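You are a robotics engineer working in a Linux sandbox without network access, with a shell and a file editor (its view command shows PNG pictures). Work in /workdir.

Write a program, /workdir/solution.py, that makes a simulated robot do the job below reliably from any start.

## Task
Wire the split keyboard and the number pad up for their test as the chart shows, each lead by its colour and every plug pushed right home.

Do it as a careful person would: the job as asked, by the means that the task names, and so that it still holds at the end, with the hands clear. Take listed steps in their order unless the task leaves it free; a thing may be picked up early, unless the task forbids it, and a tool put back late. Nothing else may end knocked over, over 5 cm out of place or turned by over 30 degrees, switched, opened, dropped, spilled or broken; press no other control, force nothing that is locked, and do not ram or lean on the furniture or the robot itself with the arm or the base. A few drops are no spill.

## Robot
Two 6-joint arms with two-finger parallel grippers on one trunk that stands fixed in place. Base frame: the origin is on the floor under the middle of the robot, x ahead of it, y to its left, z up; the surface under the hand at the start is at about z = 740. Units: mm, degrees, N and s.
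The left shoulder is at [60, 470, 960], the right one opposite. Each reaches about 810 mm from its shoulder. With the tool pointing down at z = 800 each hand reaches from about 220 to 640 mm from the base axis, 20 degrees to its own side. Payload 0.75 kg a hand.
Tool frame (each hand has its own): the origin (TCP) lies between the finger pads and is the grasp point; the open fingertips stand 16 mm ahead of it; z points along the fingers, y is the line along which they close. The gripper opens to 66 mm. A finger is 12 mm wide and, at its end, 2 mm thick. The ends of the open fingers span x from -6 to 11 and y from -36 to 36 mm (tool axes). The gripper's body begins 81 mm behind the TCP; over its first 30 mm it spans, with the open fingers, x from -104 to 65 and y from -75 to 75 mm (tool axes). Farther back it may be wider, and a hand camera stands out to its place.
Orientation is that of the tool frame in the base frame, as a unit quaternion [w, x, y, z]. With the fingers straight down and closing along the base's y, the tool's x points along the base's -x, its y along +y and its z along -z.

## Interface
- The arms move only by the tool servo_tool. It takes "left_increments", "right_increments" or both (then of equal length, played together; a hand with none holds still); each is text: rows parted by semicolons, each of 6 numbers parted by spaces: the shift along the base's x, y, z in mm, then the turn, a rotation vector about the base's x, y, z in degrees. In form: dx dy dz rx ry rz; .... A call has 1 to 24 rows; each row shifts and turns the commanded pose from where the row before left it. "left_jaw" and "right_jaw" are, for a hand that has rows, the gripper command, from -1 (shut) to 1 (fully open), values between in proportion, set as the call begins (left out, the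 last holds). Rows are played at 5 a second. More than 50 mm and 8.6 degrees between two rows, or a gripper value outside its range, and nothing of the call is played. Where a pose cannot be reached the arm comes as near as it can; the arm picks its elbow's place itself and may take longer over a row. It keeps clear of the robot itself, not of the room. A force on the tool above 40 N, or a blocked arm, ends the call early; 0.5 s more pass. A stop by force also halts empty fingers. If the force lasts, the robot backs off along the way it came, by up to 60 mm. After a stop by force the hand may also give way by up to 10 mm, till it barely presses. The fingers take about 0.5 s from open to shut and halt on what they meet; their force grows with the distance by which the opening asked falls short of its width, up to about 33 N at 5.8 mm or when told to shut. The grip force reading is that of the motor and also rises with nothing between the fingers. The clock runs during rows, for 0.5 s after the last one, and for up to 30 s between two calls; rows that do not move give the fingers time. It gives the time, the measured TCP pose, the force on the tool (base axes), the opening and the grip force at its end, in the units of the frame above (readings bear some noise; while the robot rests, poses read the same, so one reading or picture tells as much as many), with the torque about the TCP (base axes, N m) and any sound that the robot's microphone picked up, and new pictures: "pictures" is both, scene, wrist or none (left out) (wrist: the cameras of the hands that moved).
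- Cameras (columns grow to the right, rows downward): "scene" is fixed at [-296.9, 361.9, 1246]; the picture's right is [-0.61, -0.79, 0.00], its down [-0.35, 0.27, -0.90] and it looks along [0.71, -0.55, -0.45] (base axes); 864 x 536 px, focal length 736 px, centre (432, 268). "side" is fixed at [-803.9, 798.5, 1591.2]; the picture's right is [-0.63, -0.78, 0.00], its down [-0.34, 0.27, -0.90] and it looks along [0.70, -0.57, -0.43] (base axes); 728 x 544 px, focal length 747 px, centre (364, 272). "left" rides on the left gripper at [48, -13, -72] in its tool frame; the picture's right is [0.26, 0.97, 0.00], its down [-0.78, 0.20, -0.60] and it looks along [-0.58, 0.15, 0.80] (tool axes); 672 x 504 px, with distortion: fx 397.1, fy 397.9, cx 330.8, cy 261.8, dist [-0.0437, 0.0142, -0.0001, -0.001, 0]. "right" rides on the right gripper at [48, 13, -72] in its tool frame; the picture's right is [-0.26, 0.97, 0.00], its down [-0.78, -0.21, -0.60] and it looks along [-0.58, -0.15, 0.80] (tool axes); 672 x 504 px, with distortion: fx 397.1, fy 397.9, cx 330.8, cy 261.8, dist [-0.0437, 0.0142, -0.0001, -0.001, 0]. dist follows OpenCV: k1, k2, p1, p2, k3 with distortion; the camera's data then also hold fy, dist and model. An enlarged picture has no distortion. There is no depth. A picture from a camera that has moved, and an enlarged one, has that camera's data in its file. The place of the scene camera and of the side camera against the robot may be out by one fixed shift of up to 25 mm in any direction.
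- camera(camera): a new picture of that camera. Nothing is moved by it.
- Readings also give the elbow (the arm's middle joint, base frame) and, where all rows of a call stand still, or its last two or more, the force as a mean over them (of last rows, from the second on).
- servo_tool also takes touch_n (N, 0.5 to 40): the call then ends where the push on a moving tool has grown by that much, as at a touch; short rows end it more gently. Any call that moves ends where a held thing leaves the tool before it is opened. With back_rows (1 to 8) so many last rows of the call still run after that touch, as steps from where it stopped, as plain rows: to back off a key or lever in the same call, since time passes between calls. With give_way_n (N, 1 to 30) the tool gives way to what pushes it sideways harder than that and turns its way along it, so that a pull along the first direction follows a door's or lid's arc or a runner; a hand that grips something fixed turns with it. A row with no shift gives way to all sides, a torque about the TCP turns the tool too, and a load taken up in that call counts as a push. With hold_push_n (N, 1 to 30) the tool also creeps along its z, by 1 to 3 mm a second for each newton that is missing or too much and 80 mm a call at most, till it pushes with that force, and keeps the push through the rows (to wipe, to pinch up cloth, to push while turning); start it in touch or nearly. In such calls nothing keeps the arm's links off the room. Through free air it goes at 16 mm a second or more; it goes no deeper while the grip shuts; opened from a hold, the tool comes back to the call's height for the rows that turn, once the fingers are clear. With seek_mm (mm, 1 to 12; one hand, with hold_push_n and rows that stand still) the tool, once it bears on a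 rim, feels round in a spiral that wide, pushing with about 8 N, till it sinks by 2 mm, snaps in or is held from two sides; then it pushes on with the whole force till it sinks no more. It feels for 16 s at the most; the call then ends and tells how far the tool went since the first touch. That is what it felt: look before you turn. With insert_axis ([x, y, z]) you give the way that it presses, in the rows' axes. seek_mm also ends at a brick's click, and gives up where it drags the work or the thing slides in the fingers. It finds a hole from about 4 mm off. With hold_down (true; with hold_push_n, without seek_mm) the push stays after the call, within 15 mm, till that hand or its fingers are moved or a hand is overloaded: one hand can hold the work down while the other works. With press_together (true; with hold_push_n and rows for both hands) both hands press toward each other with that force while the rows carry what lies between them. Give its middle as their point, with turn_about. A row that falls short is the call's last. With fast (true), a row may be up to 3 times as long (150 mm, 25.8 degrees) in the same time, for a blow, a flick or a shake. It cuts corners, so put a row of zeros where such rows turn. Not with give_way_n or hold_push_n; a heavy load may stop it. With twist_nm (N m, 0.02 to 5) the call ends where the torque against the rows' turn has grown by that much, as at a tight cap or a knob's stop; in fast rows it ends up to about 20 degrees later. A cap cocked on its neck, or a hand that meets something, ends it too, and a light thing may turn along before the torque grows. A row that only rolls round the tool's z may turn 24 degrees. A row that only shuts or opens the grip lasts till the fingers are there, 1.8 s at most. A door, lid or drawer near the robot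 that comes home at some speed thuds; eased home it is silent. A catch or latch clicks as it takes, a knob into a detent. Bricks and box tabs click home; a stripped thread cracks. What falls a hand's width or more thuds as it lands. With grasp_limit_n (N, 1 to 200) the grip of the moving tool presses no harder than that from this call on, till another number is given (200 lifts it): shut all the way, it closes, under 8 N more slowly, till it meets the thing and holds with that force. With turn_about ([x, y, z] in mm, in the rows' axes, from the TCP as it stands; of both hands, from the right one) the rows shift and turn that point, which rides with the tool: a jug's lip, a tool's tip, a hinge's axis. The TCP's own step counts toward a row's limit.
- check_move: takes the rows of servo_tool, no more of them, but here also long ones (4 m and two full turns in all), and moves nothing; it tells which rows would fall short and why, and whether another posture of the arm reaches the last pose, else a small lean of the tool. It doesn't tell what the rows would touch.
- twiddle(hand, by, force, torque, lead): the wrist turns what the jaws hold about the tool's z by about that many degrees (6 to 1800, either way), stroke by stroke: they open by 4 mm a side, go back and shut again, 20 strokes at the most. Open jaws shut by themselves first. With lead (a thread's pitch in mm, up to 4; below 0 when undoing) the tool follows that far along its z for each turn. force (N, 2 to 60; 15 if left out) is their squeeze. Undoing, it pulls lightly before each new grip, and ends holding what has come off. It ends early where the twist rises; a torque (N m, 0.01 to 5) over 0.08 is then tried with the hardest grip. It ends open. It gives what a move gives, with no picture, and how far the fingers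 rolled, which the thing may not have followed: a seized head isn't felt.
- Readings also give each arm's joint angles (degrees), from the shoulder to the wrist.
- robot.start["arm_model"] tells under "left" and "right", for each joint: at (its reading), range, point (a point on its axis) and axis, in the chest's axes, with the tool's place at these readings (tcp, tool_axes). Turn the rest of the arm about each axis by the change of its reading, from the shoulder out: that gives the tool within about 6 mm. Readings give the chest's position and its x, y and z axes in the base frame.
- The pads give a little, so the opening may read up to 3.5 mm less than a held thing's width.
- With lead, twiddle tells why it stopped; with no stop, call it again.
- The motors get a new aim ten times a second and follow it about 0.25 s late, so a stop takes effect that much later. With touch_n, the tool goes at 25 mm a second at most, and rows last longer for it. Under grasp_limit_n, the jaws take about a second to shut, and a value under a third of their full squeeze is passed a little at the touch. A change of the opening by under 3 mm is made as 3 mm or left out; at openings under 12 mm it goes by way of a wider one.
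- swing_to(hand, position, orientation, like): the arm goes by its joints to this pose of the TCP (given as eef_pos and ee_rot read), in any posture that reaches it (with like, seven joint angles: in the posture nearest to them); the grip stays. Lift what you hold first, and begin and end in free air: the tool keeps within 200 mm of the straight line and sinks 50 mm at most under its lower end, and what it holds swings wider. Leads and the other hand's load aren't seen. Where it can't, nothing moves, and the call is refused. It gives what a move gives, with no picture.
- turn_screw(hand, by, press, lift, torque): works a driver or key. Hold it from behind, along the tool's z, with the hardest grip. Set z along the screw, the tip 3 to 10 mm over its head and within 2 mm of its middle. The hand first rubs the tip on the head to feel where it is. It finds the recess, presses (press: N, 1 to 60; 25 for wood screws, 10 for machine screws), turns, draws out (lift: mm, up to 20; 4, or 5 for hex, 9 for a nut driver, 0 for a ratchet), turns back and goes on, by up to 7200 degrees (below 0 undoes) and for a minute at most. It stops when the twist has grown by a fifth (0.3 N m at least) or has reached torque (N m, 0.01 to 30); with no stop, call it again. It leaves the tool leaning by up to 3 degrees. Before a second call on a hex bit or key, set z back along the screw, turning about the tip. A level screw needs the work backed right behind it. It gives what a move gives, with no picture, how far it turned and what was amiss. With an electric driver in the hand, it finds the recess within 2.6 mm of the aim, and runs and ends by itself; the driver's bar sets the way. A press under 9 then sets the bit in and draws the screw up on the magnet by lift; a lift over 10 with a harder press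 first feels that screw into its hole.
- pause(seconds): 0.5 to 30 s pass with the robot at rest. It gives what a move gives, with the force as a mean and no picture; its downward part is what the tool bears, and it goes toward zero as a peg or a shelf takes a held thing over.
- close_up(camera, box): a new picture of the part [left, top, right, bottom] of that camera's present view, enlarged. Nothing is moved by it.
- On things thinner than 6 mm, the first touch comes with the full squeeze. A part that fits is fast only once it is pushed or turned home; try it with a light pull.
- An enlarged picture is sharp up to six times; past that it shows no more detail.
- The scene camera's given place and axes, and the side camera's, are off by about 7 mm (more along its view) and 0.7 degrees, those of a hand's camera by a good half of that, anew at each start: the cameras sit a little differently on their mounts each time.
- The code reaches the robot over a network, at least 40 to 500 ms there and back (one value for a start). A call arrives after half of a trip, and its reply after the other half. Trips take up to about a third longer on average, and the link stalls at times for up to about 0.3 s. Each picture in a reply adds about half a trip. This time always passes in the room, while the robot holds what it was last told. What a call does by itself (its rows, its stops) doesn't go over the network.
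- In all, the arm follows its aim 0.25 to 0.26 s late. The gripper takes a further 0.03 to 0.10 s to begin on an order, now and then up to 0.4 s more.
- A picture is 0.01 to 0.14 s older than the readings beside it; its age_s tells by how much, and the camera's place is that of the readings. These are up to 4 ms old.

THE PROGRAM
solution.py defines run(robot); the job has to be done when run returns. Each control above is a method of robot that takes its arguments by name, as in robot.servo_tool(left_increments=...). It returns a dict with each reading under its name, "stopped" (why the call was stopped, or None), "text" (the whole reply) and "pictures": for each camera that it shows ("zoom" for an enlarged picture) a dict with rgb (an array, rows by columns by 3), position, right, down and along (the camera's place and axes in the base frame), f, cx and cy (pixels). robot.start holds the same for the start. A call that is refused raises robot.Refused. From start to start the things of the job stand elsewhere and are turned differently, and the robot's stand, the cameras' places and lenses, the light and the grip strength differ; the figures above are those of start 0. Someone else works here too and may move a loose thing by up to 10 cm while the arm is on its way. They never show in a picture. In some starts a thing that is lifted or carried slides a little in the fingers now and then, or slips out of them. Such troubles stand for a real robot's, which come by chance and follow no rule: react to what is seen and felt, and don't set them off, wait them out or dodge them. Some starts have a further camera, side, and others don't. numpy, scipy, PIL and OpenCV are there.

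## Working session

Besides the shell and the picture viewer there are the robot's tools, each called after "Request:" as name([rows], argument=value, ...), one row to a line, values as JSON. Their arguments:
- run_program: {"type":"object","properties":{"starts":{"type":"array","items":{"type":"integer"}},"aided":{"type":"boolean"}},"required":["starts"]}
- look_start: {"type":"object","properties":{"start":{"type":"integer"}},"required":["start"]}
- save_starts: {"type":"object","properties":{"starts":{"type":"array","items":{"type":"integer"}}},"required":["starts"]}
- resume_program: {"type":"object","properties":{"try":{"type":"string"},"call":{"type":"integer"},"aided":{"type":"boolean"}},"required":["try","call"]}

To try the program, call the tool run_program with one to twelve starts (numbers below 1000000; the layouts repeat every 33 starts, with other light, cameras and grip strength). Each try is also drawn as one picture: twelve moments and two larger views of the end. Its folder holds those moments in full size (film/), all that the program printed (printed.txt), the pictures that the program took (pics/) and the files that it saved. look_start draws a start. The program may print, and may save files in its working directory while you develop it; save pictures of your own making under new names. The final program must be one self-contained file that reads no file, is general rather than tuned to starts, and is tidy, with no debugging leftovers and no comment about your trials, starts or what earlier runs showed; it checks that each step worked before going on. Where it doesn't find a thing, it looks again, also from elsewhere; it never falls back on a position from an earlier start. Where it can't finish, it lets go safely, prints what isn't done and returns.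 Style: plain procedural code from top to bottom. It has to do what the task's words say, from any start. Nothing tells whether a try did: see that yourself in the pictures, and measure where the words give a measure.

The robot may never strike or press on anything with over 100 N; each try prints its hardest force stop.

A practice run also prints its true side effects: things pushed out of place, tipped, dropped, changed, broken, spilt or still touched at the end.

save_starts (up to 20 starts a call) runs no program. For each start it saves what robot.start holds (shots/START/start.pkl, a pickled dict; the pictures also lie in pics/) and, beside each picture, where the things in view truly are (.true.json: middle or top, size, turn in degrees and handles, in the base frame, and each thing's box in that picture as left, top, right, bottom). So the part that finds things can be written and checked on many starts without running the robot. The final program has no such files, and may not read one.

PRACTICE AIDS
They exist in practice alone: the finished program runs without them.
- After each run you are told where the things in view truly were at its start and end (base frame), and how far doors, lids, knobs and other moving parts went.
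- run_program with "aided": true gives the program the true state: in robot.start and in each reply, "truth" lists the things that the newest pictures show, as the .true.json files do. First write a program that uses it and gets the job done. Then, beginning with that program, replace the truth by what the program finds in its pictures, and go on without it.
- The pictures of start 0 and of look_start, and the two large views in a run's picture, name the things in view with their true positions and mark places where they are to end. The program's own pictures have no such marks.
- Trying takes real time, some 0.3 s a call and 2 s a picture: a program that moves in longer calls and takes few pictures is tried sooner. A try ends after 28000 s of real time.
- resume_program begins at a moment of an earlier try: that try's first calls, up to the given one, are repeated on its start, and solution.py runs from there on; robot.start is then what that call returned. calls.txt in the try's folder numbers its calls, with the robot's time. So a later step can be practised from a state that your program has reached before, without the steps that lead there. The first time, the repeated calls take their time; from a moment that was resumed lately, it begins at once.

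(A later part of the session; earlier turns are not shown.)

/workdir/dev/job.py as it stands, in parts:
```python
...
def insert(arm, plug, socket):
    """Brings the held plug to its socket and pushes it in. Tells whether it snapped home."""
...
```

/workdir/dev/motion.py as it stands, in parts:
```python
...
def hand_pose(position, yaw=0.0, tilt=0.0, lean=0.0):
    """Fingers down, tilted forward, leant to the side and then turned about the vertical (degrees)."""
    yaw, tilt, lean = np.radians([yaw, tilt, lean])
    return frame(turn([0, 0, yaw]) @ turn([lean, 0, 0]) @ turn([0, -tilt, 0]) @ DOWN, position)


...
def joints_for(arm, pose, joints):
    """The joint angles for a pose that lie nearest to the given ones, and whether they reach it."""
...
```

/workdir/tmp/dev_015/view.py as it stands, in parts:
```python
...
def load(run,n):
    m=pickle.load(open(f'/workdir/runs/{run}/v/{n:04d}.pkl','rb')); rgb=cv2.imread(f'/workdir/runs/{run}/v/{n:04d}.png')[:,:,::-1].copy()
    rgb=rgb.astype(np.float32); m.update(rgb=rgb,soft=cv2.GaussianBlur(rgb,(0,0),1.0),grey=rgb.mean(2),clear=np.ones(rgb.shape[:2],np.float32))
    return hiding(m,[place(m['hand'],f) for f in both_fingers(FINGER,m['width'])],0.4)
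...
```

```bash
cd /workdir; c(){ awk "/^CHECKPOINT $2/,/^CHECKPOINT $3/" runs/018_start$1/out.txt | grep -E '^(held|face|ready|push |TRY|feel)' | sed -E 's/  +/ /g; s/(\.[0-9])[0-9]+/\1/g; s/False//' | cut -c1-70 | head -$4 | paste - - ; }; c 19 167 225 34; echo; c 4 195 281 38; echo; c 0 346 456 26
```

```text
held [-18.1 0.4 17.4 -0.2 21.8 0.6 ] 0.7	held [-19.2 0.1 18.7 -0.0 20.0 1.5 ] 0.6
face [ 470.7 -226.8 781.2 -0.8 -1.2 0.4] 6 6 wwwwww 0.0	held [-19.6 0. 19.1 -0.3 19.2 1.5] 0.7
face [ 470.9 -227.3 781.0 -0.8 -1.1 0.5] 5 5 wwwww 0.1	ready [ 0.6 -0.1 -0.1]
feel 0 -0.0 [ 0.4 -1.4] [-7.1 -3.2 1.7]	feel 1 3.7 [1.2 3.7] [ 5.8 5.1 -5. ]
push 4 [11.0 0.0 1.4]  [-9. -4.4 2. ]	push 4 [13.5 0.7 -0.6]  [-15.2 -5.9 5.1]
push 12 [15.1 0.3 -0.2]  [-5.3 4.3 -4.3]	push 20 [16.2 0.3 0.0]  [-22.1 -4. 1.1]
push 28 [19.1 0.1 -0.2]  [-29.5 -3.9 1.1]	push 28 [19.6 0.1 -0.3]  [-33.8 -4.9 1.4]
push 36 [20.5 0.0 -1.0]  [0.7 0. 1.3]	TRY large jack tester 0 home  [20.5 0.0 -1.0]
held [-18.1 0.0 17.7 -0.4 20.7 0.3] 0.7	face [ 471. -227.5 780.7 -0.8 -1.2 0.7] 8 7 wwwwwwc 0.2
ready [1.1 1.3 1.5]	feel 0 0.0 [-0.7 -0.7] [-4.5 -3.1 2.6]
feel 1 1.5 [-0.5 0.4 ] [ 0.3 2.2 -3.8]	feel 2 4.6 [0.8 2.9] [-6.9 -2.3 1.9]
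push 4 [11.1 0.3 0.2]  [-9.3 -3.1 2.5]	push 4 [17.4 0.2 -0.2]  [-10.5 -4.1 3.3]
push 4 [17.8 0.2 -1.5]  [-20.4 -6.5 11.9]	push 12 [17.8 0.1 -1.4]  [-6.2 4.4 -0.1]
push 20 [23.2 -0.1 0.9 ]  [-9.7 3.5 -9.5]	push 20 [30.5 -0.2 0.9] True [-20.6 -2.5 0. ]
push 20 [30.8 -0.1 0.1] True [-30. -7. 6.6]	TRY large jack tester 1 home True [30.8 -0.1 0.1]

held [-18.8 -0.1 16.2 -0.6 17.1 0.4] 0.5	held [-17.7 -0.0 16.0 2.2 13.5 -0.6] 0.7
face [ 521.0 -277.2 778.5 -0.9 -0.0 0.7] 5 5 wwwwc 0.0	held [-17.7 -0.0 16.0 1.5 13.7 -0.5] 0.7
face [ 522.7 -277.7 777.8 -0.9 -0.4 0.7] 4 4 wwwm 0.1	ready [ 0.7 -0.4 0.3]
feel 0 -0.3 [ 0.5 -0.1] [-8.8 -3.1 4.5]	feel 1 -0.2 [ 0.4 -0.0] [-4.8 0.8 1.5]
feel 2 -0.1 [ 0.4 -0.0] [0.1 3.4 1.3]	feel 3 -0.0 [0.4 0.0] [-4.5 0.8 4.2]
feel 4 -0.0 [ 0.0 -0. ] [-5.4 1.8 3.7]	feel 5 0.0 [ 0.1 -0.0] [-6.6 1.2 6. ]
feel 6 0.0 [ 0.1 -0.0] [-17. -3.9 5.7]	feel 7 0.1 [ 0.1 -0.0] [-11.5 -1.6 1.9]
feel 8 0.2 [0.1 0.0] [-7.6 1. 5.9]	feel 9 0.2 [ 0.1 -0.0] [-16.4 -3.2 3.8]
feel 10 0.1 [ 0.2 -0.2] [-6.5 1.4 5.6]	feel 11 5.3 [0.0 4.1] [-6.8 -0.9 1.1]
push 4 [ 9.2 -0.4 -0.0]  [-16.5 -4.3 6.7]	push 4 [ 9.8 -0.1 -1.5]  [-20.6 -4.8 8. ]
push 12 [ 9.7 -0.1 -1.5]  [-3.6 4.3 -2.3]	push 20 [ 9.9 -0.2 -1.4]  [-13.7 3.5 -2.6]
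push 28 [10.6 -0.2 -0.9]  [-20.6 2.3 -4.2]	push 36 [19.0 -0.9 3.9 ]  [-27.5 1.9 -8.1]
push 36 [25.1 -0.4 4.4]  [10.2 3.9 -2. ]	TRY large jack tester 0 home  [25.1 -0.4 4.4]
held [-16.6 -0.1 17.6 0.9 16.5 -0.8] 0.7	face [ 521.2 -277.5 778.6 -0.9 -0.2 0.7] 6 5 wwwww 0.2
ready [1.0 0.2 0.1]	feel 0 1.2 [1.1 1.0] [-6.1 -2.9 3.1]
feel 1 6.4 [-0.0 4.8] [-7.5 -2.1 1.1]	push 4 [14.3 -0.6 1.0]  [-9.8 -2.1 2.7]
push 4 [17.9 -0.7 0.0]  [-18.4 -6.1 8.5]	push 4 [18.2 -1.0 -1.1]  [-27.6 -7.9 13.8]
push 12 [18.2 -1.0 -0.6]  [-5.4 3.2 0.9]	push 20 [18.4 -1. -0.5]  [-17.2 1.6 0.5]
push 28 [24. -0.9 2.6]  [-21.1 -0.2 -4.9]	push 28 [30.6 -1.3 2.6] True [-34.3 -4.4 -0.2]

held [-12.4 0.1 18.1 -1.2 17.2 0.3] 0.8	held [-12.4 0.2 18.2 -1.0 17.0 0.7] 0.9
face [475.7 23.3 778.7 -1.2 -2.1 -1.7] 2 2 wm 0.0	held [-12.4 0.2 18.2 -1.0 16.9 0.6] 0.9
face [475.2 23.4 778.3 -1.2 -2.1 -1.7] 2 2 wm 0.0	ready [-0.1 0.0 -0.2]
feel 0 -1.2 [-1.2 -0.8] [-10.2 14.1 1.9]	feel 1 -1.2 [-1.4 -0.7] [ 7.6 -17.3 -2.3]
feel 2 -1.2 [-0.8 0.1] [ 6.7 -16.7 -2.3]	feel 3 -0.9 [1.1 0.5] [-11.6 10.7 1.8]
feel 4 -0.8 [1.0 0.6] [-14. 14. 2.]	feel 5 -0.3 [0.6 0.9] [-14.5 16.4 3. ]
feel 6 -0.0 [0.2 1.1] [-15.3 15. 4.4]	feel 7 0.8 [-0.2 1.5] [-14.1 10. 3.9]
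feel 8 1.0 [-0.3 1.6] [-22.2 19.5 6.9]	feel 9 1.0 [-0.3 1.5 ] [ -1.5 -10.7 6.7]
feel 10 1.0 [-0.3 1.5 ] [-9.3 2.1 9. ]	feel 11 1.2 [-0.6 -0.6] [-13. 6. 7.9]
feel 12 1.3 [-0.7 -0.6] [-7.7 -0.8 6.8]	feel 13 1.3 [-0.7 -0.5 ] [-16.7 11.3 5.2]
push 4 [ 1.2 -0.4 -1.6]  [-12.7 10.2 4.3]	push 12 [ 1.1 -0.4 -1.4]  [ -4.5 -10.8 -2.8]
push 20 [ 1.7 -0.4 -1.0]  [ -8.5 -17.6 -5.4]	push 28 [ 1.8 -0.0 -1.4]  [-3.9 6.6 -2.1]
TRY narrow usb left half 0 home  [ 1.8 -0.0 -1.4]	held [-12.7 0.2 16.1 0.0 10.1 0.2] 0.9
```

```bash
cd /workdir; c(){ awk "/^CHECKPOINT $2/,/^CHECKPOINT $3/" runs/018_start$1/out.txt | grep -B$4 -A$5 -m1 '^TRY' | sed -E 's/  +/ /g; s/(\.[0-9])[0-9]+/\1/g; s/False//' | cut -c1-250 ; }; c 0 346 456 6 3; echo; c 0 731 1200 8 1; echo; c 30 667 874 5 0; grep -h -o -E '(out of reach|stopped in row [0-9]+ \([a-z]+ hand\): .{20})' runs/018_start*/out.txt | sed -E 's/row [0-9]+//' | sort | uniq -c; python - <<'E'
import sys,pickle; sys.path.insert(0,'dev')
from job import *
job,_=pickle.load(open('runs/018_start0/cp_0346_blue_left_half.pkl','rb'))
for side,a in job['arms'].items(): print(side,np.degrees(a['limits']))
a=job['arms']['left']
for p in ((440,-12,790),(440,60,790),(492,135,790),(525,40,790)):
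  for tilt in (20,30,35):
    q,ok=joints_for(a,hand_pose(p,0,tilt),np.radians([50,30,90,0,55,50])); print(p,tilt,ok,np.degrees(q))
E
```

```text
 #387 l 10 at [451.1 -11.3 790.6] aim [46.4 24.4 18.0] F [ -4. -11. -3.] w 13.8 t480/411
push 12 [ 1.1 -0.4 -1.4]  [ -4.5 -10.8 -2.8]
 #388 l 10 at [451.6 -11.2 790.9] aim [72.7 45.8 23.8] F [ -8. -18. -5.] w 13.8 t483/413
push 20 [ 1.7 -0.4 -1.0]  [ -8.5 -17.6 -5.4]
 #389 l 10 at [451.7 -10.9 790.5] aim [0. 0. 0.] F [-4. 7. -2.] w 13.8 stopped in row 5 (left hand): the arm was blocked; the commanded pose is now the measured t485/414
push 28 [ 1.8 -0.0 -1.4]  [-3.9 6.6 -2.1]
TRY narrow usb left half 0 home  [ 1.8 -0.0 -1.4]
 #390 l 3 at [450.1 -9.6 790.6] aim [-3.1 -8.3 7.3] F [-4. 7. -4.] w 13.8 t486/416
 #391 l 2 at [447. -10.7 790.1] aim [-7.8 -7. 9.0] F [ 11. -14. -4.] w 13.8 t487/417
held [-12.7 0.2 16.1 0.0 10.1 0.2] 0.9

 #809 r 3 at [ 446.7 -114.4 790.1] aim [17.8 -2.2 14.8] F [-7. -0. 0.] w 13.8 t1046/1014
push 4 [ 3.0 0.0 -0.9]  [-7. -0.1 0.2]
 #810 r 7 at [ 446.6 -114.5 789.2] aim [ 33.2 -18.3 22.0] F [-6. 10. -2.] w 13.8 t1048/1016
push 12 [ 3.0 0.0 -1.7]  [-6. 9.7 -1.6]
 #811 r 8 at [ 446.9 -114.5 789.6] aim [ 52.9 -31.8 29.6] F [-22. 1. -5.] w 13.8 t1050/1019
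push 20 [ 3.2 0.0 -1.3]  [-22.4 0.7 -4.9]
 #812 r 8 at [ 447.2 -113.3 790.3] aim [0. 0. 0.] F [1. 1. 0.] w 13.8 stopped in row 7 (right hand): the arm was blocked; the commanded pose is now the measured t1052/1022
push 28 [ 3.4 1.3 -0.5]  [1.1 1.4 0.2]
TRY narrow usb number pad 0 home  [ 3.4 1.3 -0.5]
 #813 r 4 at [ 441.3 -108.3 794.7] aim [-0.5 4.1 9.5] F [ 6. 6. -5.] w 13.8 t1054/1024

push 4 [-8.0 1.9 3.5]  [-24.7 -19.4 9.3]
 #735 r 8 at [399.8 -63.8 786.8] aim [ 47.7 -21.1 18.7] F [-18. 2. 4.] w 14.0 t1269/1015
push 12 [-7.3 1.6 2.5]  [-18.3 2.2 3.9]
 #736 r 8 at [399. -63.1 785.9] aim [0. 0. 0.] F [3. 6. 1.] w 14.0 stopped in row 8 (right hand): the arm was blocked; the commanded pose is now the measured t1272/1017
push 20 [-8.2 2.5 1.7]  [3.2 5.9 0.6]
TRY narrow usb number pad 0 home  [-8.2 2.5 1.7]
     12 stopped in  (left hand): the arm was blocked;
      9 stopped in  (left hand): the force on the too
      1 stopped in  (left hand): the held thing left 
      3 stopped in  (right hand): the arm was blocked 
      8 stopped in  (right hand): the arm was blocked;
     16 stopped in  (right hand): the force on the too
left [[-175. -104.    2. -175. -105. -175.]
 [ 175.   70.  178.  175.  126.  175.]]
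right [[-175. -104.    2. -175. -105. -175.]
 [ 175.   70.  178.  175.  126.  175.]]
(440, -12, 790) 20 True [ 57.09  58.63  48.32 -18.74  63.17  64.11]
(440, -12, 790) 30 True [ 59.81  55.66  57.27 -31.66  55.34  75.4 ]
(440, -12, 790) 35 True [ 61.14  54.96  60.64 -39.01  52.88  82.09]
(440, 60, 790) 20 True [ 52.74  45.42  74.64 -20.94  49.49  64.93]
(440, 60, 790) 30 True [ 55.64  43.86  81.1  -36.93  43.33  80.33]
(440, 60, 790) 35 True [ 57.06  43.65  83.74 -46.15  41.83  89.42]
(492, 135, 790) 20 True [ 42.63  41.87  81.68 -19.74  43.22  55.47]
(492, 135, 790) 30 True [ 45.23  39.99  88.92 -38.03  35.14  73.69]
(492, 135, 790) 35 True [ 46.52  39.65  91.95 -49.82  32.98  85.6 ]
(525, 40, 790) 20 True [ 47.29  62.25  41.06 -16.24  63.79  52.8 ]
(525, 40, 790) 30 True [ 49.65  57.31  53.94 -28.87  52.03  64.25]
(525, 40, 790) 35 True [ 50.8   55.98  58.57 -36.74  47.94  71.66]
```

```bash
cd /workdir/dev; wc -l *.py; cat faces.py
```

```text
    12 a1.py
     8 a2.py
    44 a3.py
    12 a4.py
    16 b1.py
     9 b2.py
    34 b3.py
    29 b4.py
     9 b5.py
    21 b6.py
    14 c1.py
    16 c2.py
   154 devices.py
    30 experiment.py
   276 faces.py
    38 fingers.py
    51 hooks.py
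   252 job.py
    35 kin.py
    57 lib.py
    38 m0.py
    23 m1.py
   167 motion.py
   176 plugs.py
    12 show.py
    23 t1.py
    15 t10.py
    51 t11.py
    11 t12.py
    14 t13.py
    22 t14.py
    23 t2.py
    20 t3.py
    22 t4.py
    23 t5.py
    20 t6.py
    29 t7.py
    34 t8.py
    23 t9.py
   294 table.py
    39 view.py
  2196 total
"""Wires the split keyboard and the number pad up for their test, as the chart shows.

All seeing is done with the hands' cameras. Lengths are in millimetres; a pose is a 4 x 4 matrix in the base frame.
"""
import itertools

import cv2
import numpy as np
from numpy.linalg import inv as inverse, norm
from PIL import Image, ImageDraw, ImageFont
from scipy.spatial.transform import Rotation
import sys; sys.path.insert(0, '/workdir/dev'); from hooks import *  # DEV

# ---------------------------------------------------------------- geometry and pictures


def turn(vector):
    return Rotation.from_rotvec(vector).as_matrix()


def turn_vector(matrix):
    return Rotation.from_matrix(matrix).as_rotvec()


def frame(axes=np.eye(3), origin=(0, 0, 0)):
    pose = np.eye(4)
    pose[:3, :3], pose[:3, 3] = axes, origin
    return pose


def nudge(step):
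    """A small change of pose, from a shift and a rotation vector."""
    return frame(turn(step[3:]), step[:3])


def gap(start, end):
    """The step of the nudge that takes one frame to the other."""
    change = inverse(start) @ end
    return np.r_[change[:3, 3], turn_vector(change[:3, :3])]


def place(pose, points):
    return np.asarray(points, float) @ pose[:3, :3].T + pose[:3, 3]


def moved(pose, shift):
    return frame(pose[:3, :3], pose[:3, 3] + shift)


def heading(pose):
    """The turn of a hand or a plug about the vertical, in degrees."""
    return np.degrees(np.arctan2(-pose[0, 1], pose[1, 1]))


def solve(misses, step, doubt, rounds=4):
    """Robust least squares: misses gives rows of errors in units of their noise; step is expected within doubt of zero."""
    for _ in range(rounds):
        now = misses(step)
        slope = np.stack([(misses(step + 1e-3 * unit) - now).ravel() * 1e3 for unit in np.diag(doubt)], 1)
        change = np.zeros(len(step))
        for width in (8, 4, 2):
            left = now + (slope @ change).reshape(now.shape)
            weighted = slope.T * np.repeat(1 / (1 + (left ** 2).sum(1) / width ** 2), now.shape[1])
            change = -np.linalg.solve(weighted @ slope + np.eye(len(step)), weighted @ now.ravel() + step / doubt)
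        step = step + change * doubt
    return step


def make_view(picture):
    """A picture with its camera's data; 'clear' is 1 where nothing on the hand hides the view."""
    rgb = picture['rgb'].astype(np.float32)
    axes = np.array([picture['right'], picture['down'], picture['along']]).T
    return {'rgb': rgb, 'soft': cv2.GaussianBlur(rgb, (0, 0), 1.0), 'grey': rgb.mean(axis=2),
            'clear': np.ones(rgb.shape[:2], np.float32),
            'pose': frame(Rotation.from_matrix(axes).as_matrix(), picture['position']),
            'focal': np.array([picture['f'], picture.get('fy', picture['f'])]),
            'centre': np.array([picture['cx'], picture['cy']]),
            'dist': np.array(picture.get('dist', np.zeros(5)), float)}


def pixels(view, points):
    local = place(inverse(view['pose']), points)
    flat = np.clip(local[..., :2] / np.maximum(local[..., 2:], 1.0), -2, 2)
    x, y = flat[..., 0], flat[..., 1]
    k1, k2, p1, p2, k3 = view['dist']
    r2 = x * x + y * y
    radial = 1 + r2 * (k1 + r2 * (k2 + r2 * k3))
    bent = np.stack([x * radial + 2 * p1 * x * y + p2 * (r2 + 2 * x * x),
                     y * radial + p1 * (r2 + 2 * y * y) + 2 * p2 * x * y], -1)
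    return bent * view['focal'] + view['centre']


def sample(image, spots):
    return cv2.remap(image, spots.astype(np.float32), None, cv2.INTER_LINEAR)


def hiding(view, solids, margin):
    """The view, less what these convex solids hide; the margin is in millimetres at the fingertips."""
    hidden = np.zeros(view['clear'].shape, np.uint8)
    for corners in solids:
        cv2.fillConvexPoly(hidden, cv2.convexHull(np.int32(np.round(pixels(view, corners)))), 1)
    size = 2 * int(margin * view['focal'][0] / 95) + 1
    return {**view, 'clear': view['clear'] * (cv2.dilate(hidden, np.ones((size, size))) == 0)}


# ---------------------------------------------------------------- the faces of the devices
# A face's frame: origin in its middle, level with the sockets; x into the device, z up.
# Sockets: kind and place across. Words: place across and down, width, height. Screws and plate: half their width.

MOUTHS = {'small jack': (4.7, 4.7), 'large jack': (7.6, 7.6), 'power': (6.7, 6.7),
          'narrow usb': (9.6, 3.7), 'wide usb': (13.2, 5.7)}
FACES = {
    'right half': {'sockets': {'LINK': ('small jack', 35)}, 'screws': 55,
                   'words': [('LINK', 20.05, -0.22, 13.8, 4.5)]},
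    'left half': {'sockets': {'LINK': ('small jack', -35), 'USB': ('narrow usb', 35)}, 'screws': 55,
                  'words': [('LINK', -19.7, -0.22, 13.8, 4.5), ('USB', 20.1, -0.22, 13.6, 4.6)]},
    'number pad': {'sockets': {'USB': ('narrow usb', 10)}, 'screws': 41,
                   'words': [('USB', -5.15, -0.22, 13.6, 4.6)]},
    'tester': {'sockets': {'PAD': ('wide usb', -72), 'KEYS': ('wide usb', -24),
                           'MIC': ('large jack', 24), 'POWER': ('power', 72)}, 'plate': 96,
               'words': [('PAD', -71.8, -15.3, 21.4, 7.6), ('KEYS', -23.9, -15.3, 28.7, 7.8),
                         ('MIC', 23.9, -15.3, 19.1, 7.8), ('POWER', 71.9, -15.2, 32.2, 6.2),
                         ('KEY', -50.4, 25, 23.9, 8.3), ('MATRIX', -12, 25, 44.9, 8.3), ('TESTER', 38.5, 25, 48, 8.3)]},
    'microphone': {'sockets': {'OUT': ('large jack', 0)}, 'plate': 28.05,
                   'words': [('OUT', 0.05, -15.3, 23, 7.8), ('MICROPHONE', -0.2, 25.05, 49.9, 5.4)]},
    'supply': {'sockets': {'OUT': ('power', 0)}, 'plate': 31,
               'words': [('OUT', 0.05, -15.3, 23, 7.8), ('SUPPLY', -8, 25.2, 37.5, 6.8)]},
}
FINE = 6.0  # pixels a millimetre, in pictures of a face


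def on_face(across, down, depth=0.0):
    return np.array([depth, -across, -down], float)


def face_marks(device):
    """What there is to know a face by: for each mark its name, its centre, its look and how exactly it can be placed."""
    face, marks = FACES[device], []

    def add(name, centre, ink, error):
        look = -cv2.GaussianBlur(ink.astype(np.float32), (0, 0), 0.25 * FINE)
        marks.append({'name': name, 'centre': centre, 'look': look, 'error': error})

    def canvas(width, height):
        return np.meshgrid(*[np.arange(-int(size * FINE / 2), int(size * FINE / 2) + 1) / FINE for size in (width, height)])

    def soft(inside):
        return np.clip(inside * FINE + 0.5, 0, 1)

    def oval(width, height, margin):
        u, v = canvas(width + 2 * margin, height + 2 * margin)
        return soft((1 - np.hypot(2 * u / width, 2 * v / height)) * height / 2)

    for text, across, down, width, height in face['words']:
        sheet = Image.new('L', (90 * len(text), 130))
        ImageDraw.Draw(sheet).text((10, 10), text, 255, ImageFont.load_default(80), stroke_width=2)
        size = (int(width * FINE / 2) * 2 + 1, int(height * FINE / 2) * 2 + 1)
        ink = np.array(sheet.crop(sheet.getbbox()).resize(size, Image.BOX)) / 255
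        add('word', on_face(across, down), np.pad(ink, int(1.5 * FINE)), 0.2)
    for kind, across in face['sockets'].values():
        width, height = MOUTHS[kind]
        u, v = canvas(width + 4, height + 4)
        slot = soft(width / 2 - abs(u)) * soft(height / 2 - abs(v))
        add('mouth', on_face(across, 0), slot if 'usb' in kind else oval(width, height, 2), 0.06)
    if 'screws' in face:
        for side, (depth, height) in itertools.product((-1, 1), ((5, 3), (99, 2))):
            add('screw', on_face(side * face['screws'], -11.65, depth), oval(4.5, height, 1.3), 0.15)
    else:
        u, v = canvas(8, 8)
        for side, (level, end) in itertools.product((-1, 1), ((-24.1, -1), (33.65, 1))):
            add('corner', on_face(side * (face['plate'] - 2), level), 1 - soft(2 - side * u) * soft(2 - end * v), 0.1)
    return marks


def flatten(view, layer, face, centre, half_size, density=FINE):
    """A layer of the view as it falls on a plane parallel to the face, around a centre."""
    u, v = np.meshgrid(*[np.arange(-half, half + 1) / density for half in half_size])
    return sample(view[layer], pixels(view, place(face, centre + np.stack([0 * u, -u, -v], -1))))


def half_size_of(mark):
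    return np.array(mark['look'].shape[::-1]) // 2


def view_of(views, face, mark):
    """The first of the views that shows the mark, or None."""
    return next((view for view in views
                 if flatten(view, 'clear', face, mark['centre'], half_size_of(mark) // 3, FINE / 3).mean() > 0.9), None)


def likeness(view, face, mark, reach, density=FINE):
    """How like the mark the picture is, for each shift within reach."""
    half = np.ceil(half_size_of(mark) * density / FINE).astype(int)
    look = cv2.resize(mark['look'], tuple(2 * half + 1), interpolation=cv2.INTER_AREA)
    seen = flatten(view, 'grey', face, mark['centre'], half + np.round(np.array(reach) * density).astype(int), density)
    contrast = cv2.matchTemplate(seen, look - look.mean(), cv2.TM_CCORR) / (look.std() * look.size)
    return cv2.matchTemplate(seen, look, cv2.TM_CCOEFF_NORMED) * np.clip(contrast / 3, 0, 1)


def peak(score):
    """Where a map of scores is highest, counted from its middle, and how high."""
    row, column = np.unravel_index(np.argmax(score), score.shape)
    at = np.array([column, row], float)
    for axis, line in enumerate((score[row], score[:, column])):
        i = int(at[axis])
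        if 0 < i < len(line) - 1:
            at[axis] += 0.5 * (line[i - 1] - line[i + 1]) / (line[i - 1] - 2 * line[i] + line[i + 1] - 1e-9)
    return at - np.array(score.shape[::-1]) // 2, score[row, column]


def vote(view, face, marks, reach, density=1.5):
    """The face, slid in its plane to where most of its marks are seen, and how strongly they agree."""
    slack = np.ones((3, 3))
    total = sum(cv2.dilate(np.clip(likeness(view, face, mark, reach, density) - 0.3, 0, 1) ** 2, slack) * mark['look'].size ** 0.25
                for mark in marks if mark['centre'][0] < 50)
    shift, score = peak(cv2.blur(total, slack.shape))
    return face @ frame(origin=on_face(*shift / density)), score


def fit_face(views, face, marks, reaches, least, doubt, prior=None):
    """The face's pose from its marks, in views from one place; also the marks that agree, with their scores, and how many are in view."""
    prior = face if prior is None else prior
    eye = views[0]['pose'][:3, 3]
    for reach in reaches:
        shown = [(mark, view) for mark in marks if (view := view_of(views, face, mark))]
        found = [(mark, *peak(likeness(view, face, mark, (reach, reach)))) for mark, view in shown]
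        found = [(mark, shift / FINE, score) for mark, shift, score in found if score > least]
        if not found:
            return face, [], len(shown)
        centres = np.array([mark['centre'] for mark, _, _ in found])
        errors = np.array([[mark['error'] * max(1, reach)] for mark, _, _ in found])
        seen = place(face, [mark['centre'] + on_face(*shift) for mark, shift, _ in found])

        def misses(step):
            back = inverse(prior @ nudge(step))
            start, rays = place(back, eye), (seen - eye) @ back[:3, :3].T
            return (centres - start - rays * (centres[:, :1] - start[0]) / rays[:, :1])[:, 1:]

        step = solve(lambda step: misses(step) / errors, gap(prior, face), doubt)
        face = prior @ nudge(step)
    D['misses'] = [(m['name'], m['centre'], miss, s) for (m, _, s), miss in zip(found, misses(step))]  # DEV
    return face, [(mark, score) for (mark, _, score), miss in zip(found, misses(step)) if norm(miss) < 0.7], len(shown)


def seek_face(view, marks, guess, spread):
    """Searches for a face within a spread (depth, across, down) of a guess. Gives its pose and a quality from 0 to 1."""
    ray = guess[:3, 3] - view['pose'][:3, 3]
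    steps = int(np.ceil(spread[0] / ray[0] / 0.07))
    tried = [vote(view, moved(guess, ray * (np.exp(0.07 * step) - 1)) @ frame(turn([roll, 0, 0])), marks, spread[1:])
             for step in range(-steps, steps + 1) for roll in np.radians([-6, -3, 0, 3, 6])]
    doubt = np.r_[20, 20, 20, np.radians([3, 3, 6])]
    fits = []
    for face, _ in sorted(tried, key=lambda trial: -trial[1])[:4]:
        prior = frame(guess[:3, :3], face[:3, 3])
        face = fit_face([view], face, [mark for mark in marks if mark['centre'][0] < 50], (3, 2), 0.55, doubt, prior)[0]
        face, found, shown = fit_face([view], face, marks, (8, 2, 1), 0.55, doubt, prior)
        fits.append((face, sum(score for _, score in found) / max(shown, 5, 0.5 * len(marks))))
    return max(fits, key=lambda fit: fit[1])


def face_patches(views, face, marks):
    """The marks as small pieces of the picture of a face, to know it again by when the fingers hide most of it."""
    patches = []
    for mark in marks:
        wide, high = half_size_of(mark)
        pieces = max(1, round(wide / (3.5 * FINE))) if mark['name'] == 'word' else 1
        for piece in range(pieces):
            patch = {**mark, 'centre': mark['centre'] + on_face((2 * piece + 1 - pieces) * wide / pieces / FINE, 0),
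                     'look': mark['look'][:, :2 * (wide // pieces) + 1]}
            view = view_of(views, face, patch)
            seen = flatten(view, 'grey', face, patch['centre'], half_size_of(patch)) if view else np.zeros(1)
            if seen.std() > 2 and seen.min() > 0:
                patches.append({**patch, 'look': seen, 'error': min(mark['error'], 0.1)})
            elif pieces == 1:
                patches.append({**mark, 'error': 0.2})
    return patches
```

```bash
cd /workdir/dev; cat motion.py devices.py
```

```text
from fingers import *  # DEV

# ---------------------------------------------------------------- moving the arms

DOWN = np.diag([-1.0, 1.0, -1.0])
JOINTS = [0, 1, 3, 4, 5, 6]  # which of the seven angles that are read belong to joints that move
SLACK = np.radians([0.6, 1.3, 0.85, 0.55, 0.3, 0.3])  # how far a joint's aim can swing before friction lets it follow
STIFFNESS = np.array([80, 250, 225, 55, 110, 35]) * 1000.0  # N mm a radian
OPEN = 66.0
GRIPPER = np.array(list(itertools.product((-104, 57), (-75, 75), (-81, -111))))  # the corners of its body, in the tool frame
CAMERA = np.array([(68, -30, -62), (68, 30, -62)])


def hand_pose(position, yaw=0.0, tilt=0.0, lean=0.0):
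    """Fingers down, tilted forward, leant to the side and then turned about the vertical (degrees)."""
    yaw, tilt, lean = np.radians([yaw, tilt, lean])
    return frame(turn([0, 0, yaw]) @ turn([lean, 0, 0]) @ turn([0, -tilt, 0]) @ DOWN, position)


def read_pose(reply, side):
    return frame(Rotation.from_quat(np.roll(reply[side + '_ee_rot'], -1)).as_matrix(), reply[side + '_eef_pos'])


def make_arm(robot, side):
    model, chest = robot.start['arm_model'][side], np.array(robot.start['chest position'])
    axes = np.array(model['axis'])[JOINTS]
    pose = read_pose(robot.start, side)
    mount = inverse(pose) @ make_view(robot.start['pictures'][side])['pose']
    arm = {'robot': robot, 'side': side, 'axes': axes / norm(axes, axis=1)[:, None],
           'pivots': np.array(model['point'])[JOINTS] + chest, 'rest': np.radians(model['at'])[JOINTS],
           'limits': np.radians(model['range'])[JOINTS].T,
           'tool': frame(Rotation.from_matrix(np.array(model['tool_axes']).T).as_matrix(), model['tcp'] + chest),
           'aim': pose, 'sag': np.zeros(6), 'snapped': False, 'wall': -np.inf,
           'stated mount': mount, 'mount': mount, 'view': make_view(robot.start['pictures'][side])}
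    note(arm, robot.start)
    return arm


def note(arm, reply):
    """Takes over the readings of a reply."""
    side = arm['side']
    arm['pose'], arm['width'] = read_pose(reply, side), reply[side + '_width']
    arm['force'] = np.array(reply.get(side + '_mean force', reply[side + '_force']))
    arm['joints'] = joints_for(arm, arm['pose'], np.radians(reply[side + '_joint angles'])[JOINTS])[0]


def pose_for(arm, joints):
    """The tool's pose at these joint angles, and how it moves with each of them."""
    pose, axes, pivots = np.eye(4), [], []
    for axis, pivot, swing in zip(arm['axes'], arm['pivots'], turn(arm['axes'] * (joints - arm['rest'])[:, None])):
        axes.append(pose[:3, :3] @ axis)
        pivots.append(place(pose, pivot))
        pose = pose @ frame(swing, pivot - swing @ pivot)
    pose = pose @ arm['tool']
    return pose, np.vstack([np.cross(axes, pose[:3, 3] - pivots).T, np.transpose(axes)])


def difference(start, end):
    """The shift and the turn from one pose to another, in the base's axes."""
    return np.r_[end[:3, 3] - start[:3, 3], turn_vector(end[:3, :3] @ start[:3, :3].T)]


def joints_for(arm, pose, joints):
    """The joint angles for a pose that lie nearest to the given ones, and whether they reach it."""
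    scale = np.array([1, 1, 1, 200, 200, 200.0])
    for _ in range(50):
        now, slope = pose_for(arm, joints)
        miss, slope = difference(now, pose) * scale, slope * scale[:, None]
        if norm(miss) < 0.002:
            break
        damping = np.eye(6) * (1 + 10 * norm(miss))
        joints = np.clip(joints + np.linalg.solve(slope.T @ slope + damping, slope.T @ miss), *arm['limits'])
    return joints, norm(miss) < 0.1


def can_reach(arm, pose):
    """Whether the arm reaches a pose in its usual posture, with room in every joint, clear of its own stand and of the wall."""
    x, y, _ = place(pose, GRIPPER).min(0)
    if x < (180 if pose[2, 3] < 800 else 150) or y < arm['wall'] + 5:
        return False
    out, sense = pose[:3, 3] - arm['pivots'][0], arm['axes'][0, 2]
    swing = np.degrees(np.arctan2(out[1], out[0])) * sense
    joints, reached = joints_for(arm, pose, np.radians([swing, 30, 90, 0, 55, swing - sense * heading(pose)]))
    room = np.minimum(joints - arm['limits'][0], arm['limits'][1] - joints)
    return reached and room.min() > np.radians(4) and joints[4] > np.radians(8)


def route(start, end, stride):
    """Evenly spaced poses up to end; the hand turns about the vertical by way of straight ahead."""
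    yaws = np.radians([heading(start), heading(end)])
    first, last = (turn([0, 0, -yaw]) @ pose[:3, :3] for yaw, pose in zip(yaws, (start, end)))
    rest, shift = turn_vector(last @ first.T), end[:3, 3] - start[:3, 3]
    count = int(max(norm(shift) / stride, np.degrees(abs(yaws[1] - yaws[0]) + norm(rest)) / 8)) + 1
    return [frame(turn([0, 0, np.interp(share, (0, 1), yaws)]) @ turn(share * rest) @ first, start[:3, 3] + share * shift)
            for share in np.arange(1, count + 1) / count]


def play(arm, poses, opening=None, **options):
    """Plays the poses as rows. Gives the reply of the last call."""
    side = arm['side']
    if opening is not None:
        options[side + '_jaw'] = float(np.clip(2 * opening / OPEN - 1, -1, 1))
    for first in range(0, len(poses), 24):
        part = [arm['aim']] + poses[first:first + 24]
        rows = [difference(a, b) * [1, 1, 1, *np.degrees([1, 1, 1])] for a, b in zip(part, part[1:])]
        options[side + '_increments'] = '; '.join(' '.join('%.4f' % value for value in row) for row in rows)
        reply = arm['robot'].servo_tool(**options)
        note(arm, reply)
        halted = reply['stopped'] or 'out of reach' in reply['text']
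        arm['aim'] = arm['pose'] if halted else part[-1]
        arm['snapped'] |= 'snap' in reply['text']
        trace_move(arm, reply, options, len(rows))  # DEV
        if halted:
            reply['stopped'] = halted
            break
    return reply


def aim_for(arm, joints, change, push=(0, 0, 0)):
    """What to command so that the soft joints, coming by this change, rest at these angles and give this push."""
    load = pose_for(arm, joints)[1][:3].T @ push
    way = np.clip(change / np.radians(0.08), -1, 1)
    return pose_for(arm, joints + arm['sag'] + way * SLACK / 2 + load / STIFFNESS)[0]


def go(arm, *targets, opening=None, stride=45, push=(0, 0, 0), free=True):
    """Moves through the targets; in free air it learns from how the joints lag. Gives the reply."""
    poses, before, joints, start = [], arm['joints'], arm['joints'], arm['pose']
    for target in targets:
        for pose in route(start, target, 100):
            coming, joints = joints, joints_for(arm, pose, joints)[0]
        change, start = joints - coming, target
        poses += route(poses[-1] if poses else arm['aim'], aim_for(arm, joints, change, push), stride)
    reply = play(arm, poses + poses[-1:], opening)
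    if free and not reply['stopped']:
        lag = joints_for(arm, arm['aim'], arm['joints'])[0] - arm['joints']
        way = np.where(abs(change) > np.radians(0.3), change, arm['joints'] - before)
        followed = (abs(arm['joints'] - before) > np.radians(0.12)) & (abs(way) > np.radians(0.12))
        sag = np.where(followed, lag - np.sign(way) * SLACK / 2, np.clip(arm['sag'], lag - SLACK / 2, lag + SLACK / 2))
        arm['sag'] += (sag - arm['sag']) * np.interp(np.degrees(abs(joints - before).max()), (3, 20), (0.5, 1))
    return reply


def settle(arm, target, within, tries=3, point=(0, 0, 0), **options):
    """Goes to the target and corrects till a point of the tool lies within so many millimetres along each axis."""
    for _ in range(tries):
        go(arm, target, **options)
        if (abs(place(arm['pose'], point) - place(target, point)) < within).all():
            break


def look(arm, point=None, zoom=1.0):
    """A picture of the hand's camera; with a point, enlarged around that."""
    side = arm['side']
    if point is None:
        view = make_view(arm['robot'].camera(camera=side)['pictures'][side])
    else:
        size = np.array(arm['view']['grey'].shape[::-1])
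        spot = pixels({**arm['view'], 'pose': arm['pose'] @ arm['mount']}, point)
        corner = np.clip(spot - size / zoom / 2, 0, size - size / zoom)
        box = [int(value) for value in np.r_[corner, corner + size / zoom]]
        view = make_view(arm['robot'].close_up(camera=side, box=box)['pictures']['zoom'])
    view['hand'] = view['pose'] @ inverse(arm['stated mount'])
    view['pose'] = view['hand'] @ arm['mount']
    view = hiding(view, [place(view['hand'], finger) for finger in both_fingers(FINGER, arm['width'])], 0.4)
    trace_view(arm, view)  # DEV
    return view
from motion import *  # DEV

# ---------------------------------------------------------------- the devices

ROW = {'right half': (-8, 452, 0), 'left half': (0, 305, 0), 'number pad': (-8, 178, 0),
       'tester': (0, 0, 0), 'microphone': (0, -167, 0), 'supply': (0, -270, 0)}  # roughly where the faces stand, from the tester's
BENCH = np.array([(-250, -420), (0, 580)])  # the corners of the table before the devices, likewise; a wall stands along its right end
SOCKET_HEIGHT = 780.0
PARK = {'left': (280, 330, 1000), 'right': (280, -470, 1000)}
BEFORE = (-70, 0, 72)  # where the hand stands, from a socket, to look at it
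CARRY = 825.0  # a height of the hand at which it clears the leads and the plugs that are in


def fly(arm, target, opening=None):
    """Takes the empty hand to a pose in free air, over all that lies between."""
    start = arm['pose']
    level = max(900.0, min(start[2, 3], target[2, 3]))
    near = norm(start[:2, 3] - target[:2, 3]) < 110 and abs(heading(start) - heading(target)) < 30
    over = [moved(pose, (0, max(0, arm['wall'] + 140 - pose[1, 3]), max(0, level - pose[2, 3]))) for pose in (start, target)]
    return go(arm, *[pose for pose, end in zip(over, (start, target)) if not near and norm(pose - end) > 5], target, opening=opening)


def take_arm(job, side):
    """Gives the arm of this side, with the other one out of its way."""
    other = job['arms']['right' if side == 'left' else 'left']
    if norm(other['pose'][:3, 3] - PARK[other['side']]) > 30:
        fly(other, hand_pose(PARK[other['side']]))
    return job['arms'][side]


def calibrate(arm):
    """Finds where the camera sits on the hand, from the fingertips in the mean of some pictures of the table."""
    pictures = []
    for step in range(6):
        x, y, z = PARK[arm['side']]
        fly(arm, hand_pose((x + 20 * step, y - np.sign(y) * 50 * step, z - 20), 0, -15), OPEN)
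        pictures.append(look(arm)['soft'])
        if step > 0:
            mount, quality = fit_mount({**arm['view'], 'soft': np.mean(pictures, 0), 'pose': arm['stated mount']}, arm['width'])
            say('mount', arm['side'], six(mount, arm['stated mount']), quality)  # DEV
            if quality > 0.93 - 0.06 * step:
                arm['mount'] = mount
                return


def serving(job, point):
    """The arm, and the least tilt of its hand, with which a point near the faces can be worked on."""
    for tilt in (20, 25, 30, 35):
        for side in ('left', 'right') if point[1] > -40 else ('right', 'left'):
            if all(can_reach(job['arms'][side], hand_pose(point + shift, 0, tilt)) for shift in ((-5, 0, 10), BEFORE)):
                return side, tilt
    return 'left' if point[1] > 0 else 'right', 35


def find_row(job):
    """Finds the tester, and from it roughly where the other devices stand. Tells whether it was found."""
    arm = take_arm(job, 'right')
    for x, y in itertools.product((280, 350, 220), (-260, -330, -190)):
        fly(arm, hand_pose((x, y, 920), 0, 10), OPEN)
        face, quality = seek_face(look(arm), face_marks('tester'), frame(origin=(x + 200, y, SOCKET_HEIGHT)), (110, 70, 40))
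        say('tester', six(face), quality)  # DEV
        if quality > 0.5:
            job['places'] = {device: face[:3, 3] + shift for device, shift in ROW.items()}
            arm['wall'] = face[1, 3] + BENCH[0][1]
            return True
    return False


def find_face(job, arm, device, across, tilt):
    """Looks at a device from near by, with the hand before a point of its face. Gives the last view and the face's pose, or None."""
    marks = face_marks(device)
    for shift, spread in ((BEFORE, (35, 35, 25)), ((-130, 0, 120), (90, 110, 40)), ((-100, 50, 100), (80, 80, 30))):
        guess = frame(origin=job['places'][device])
        for _ in range(3):
            fly(arm, hand_pose(place(guess, on_face(across, 0)) + shift, 0, tilt), OPEN)
            view = look(arm)
            face, quality = seek_face(view, marks, guess, spread)
            say('survey', device, six(face), quality)  # DEV
            jot(view, 'face', pose=face, centres=[m['centre'] for m in marks])  # DEV
            if quality < 0.5:
                break
            job['places'][device] = face[:3, 3]
            if shift == BEFORE and norm(face[:3, 3] - guess[:3, 3]) < 22:
                return view, face
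            guess, shift, spread = frame(origin=face[:3, 3]), BEFORE, (20, 20, 20)
    return None


def push_to_rail(job, device):
    """Slides a keyboard back against the rail of its tray, which is to take the push on its plugs."""
    side, tilt = serving(job, job['places'][device])
    arm, tilt = take_arm(job, side), max(tilt, 25)
    seen = find_face(job, arm, device, 0, tilt)
    if seen is None:
        return
    hand = hand_pose((0, 0, 0), 0, tilt)
    hand = moved(hand, seen[1][:3, 3] - place(hand, TOE))
    go(arm, moved(hand, (-25, 0, 10)), moved(hand, (-14, 0, 0)), opening=44)
    go(arm, hand, stride=6, free=False)
    for _ in range(16):
        slid = arm['pose'][0, 3] - hand[0, 3]
        stopped = go(arm, moved(hand, (slid + 9, 0, 0)), stride=5, push=(8, 0, 0), free=False)['stopped']
        if stopped or arm['pose'][0, 3] - hand[0, 3] < slid + 3:
            break
    slid = arm['pose'][0, 3] - hand[0, 3]
    say('pushed', device, slid, arm['pose'][:3, 3] - hand[:3, 3])  # DEV
    job['places'][device] = seen[1][:3, 3] + (slid, 0, 0)
    go(arm, moved(hand, (slid - 12, 0, 0)), moved(hand, (slid - 50, 0, 70)))


def mouth_of(socket):
    return socket['face'] @ frame(origin=on_face(socket['across'], 0))


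def survey(job, socket):
    """Looks at a socket with the empty hand that is to serve it, and notes its pose and the look of the face around it."""
    device, marks = socket['device'], face_marks(socket['device'])
    side, tilt = serving(job, job['places'][device] + on_face(socket['across'], 0))
    arm = take_arm(job, side)
    seen = find_face(job, arm, device, socket['across'], tilt)
    if seen is not None:
        view, face = seen
        views = [look(arm, place(face, on_face(socket['across'], 0)), 2.3), view]
        doubt = np.r_[10, 10, 10, np.radians([2.5, 2.5, 3])]
        face = fit_face(views, face, marks, (1.5, 1), 0.55, doubt, frame(origin=face[:3, 3]))[0]
        socket.update(side=side, tilt=tilt, face=face, patches=face_patches(views, face, marks))
        say('socket', device, socket['label'], side, tilt, six(face), len(socket['patches']), [m[2] for m in D['misses'] if m[0] == 'mouth' and abs(m[1][1] + socket['across']) < 1])  # DEV
    return seen is not None


def face_again(arm, socket):
    """Looks at a surveyed socket and fits its face anew. Gives the enlarged view and whether the mouth is seen empty, or None."""
    fly(arm, hand_pose(mouth_of(socket)[:3, 3] + BEFORE, 0, socket['tilt']), OPEN)
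    views = [look(arm, mouth_of(socket)[:3, 3], 2.3), look(arm)]
    start = vote(views[1], socket['face'], socket['patches'], (12, 12), 3)[0]
    doubt = np.r_[5, 5, 5, np.radians([1, 1, 1])]
    face, found, shown = fit_face(views, start, socket['patches'], (3, 1.5, 1), 0.7, doubt, socket['face'])
    say('again', socket['device'], socket['label'], six(face, socket['face']), len(found), shown)  # DEV
    for v in views: jot(v, 'face', pose=face, centres=[m['centre'] for m, _ in found])  # DEV
    if len(found) < max(3, 0.3 * shown):
        return None
    socket['face'] = face
    return views[0], any(norm(mark['centre'] - on_face(socket['across'], 0)) < 1 for mark, _ in found)


def gap_at(socket, view):
    """How far the plug in a socket stands out from home, or None if none is seen there."""
    mouth, doubt = mouth_of(socket), np.r_[4, 0.3, 0.3, np.radians([0.5, 1, 1])]
    fits = [fit_plug(view, socket['kind'], socket['colour'], mouth @ frame(origin=(-out, 0, 0)), doubt)
            for out in np.arange(0, PINS[socket['kind']][0], 3)]
    pose, quality = max(fits, key=lambda fit: fit[1])
    jot(view, 'plug', kind=socket['kind'], colour=socket['colour'], pose=pose, quality=quality)  # DEV
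    say('gap', six(pose, mouth), quality)  # DEV
    return -gap(mouth, pose)[0] if quality > 0.35 else None
```

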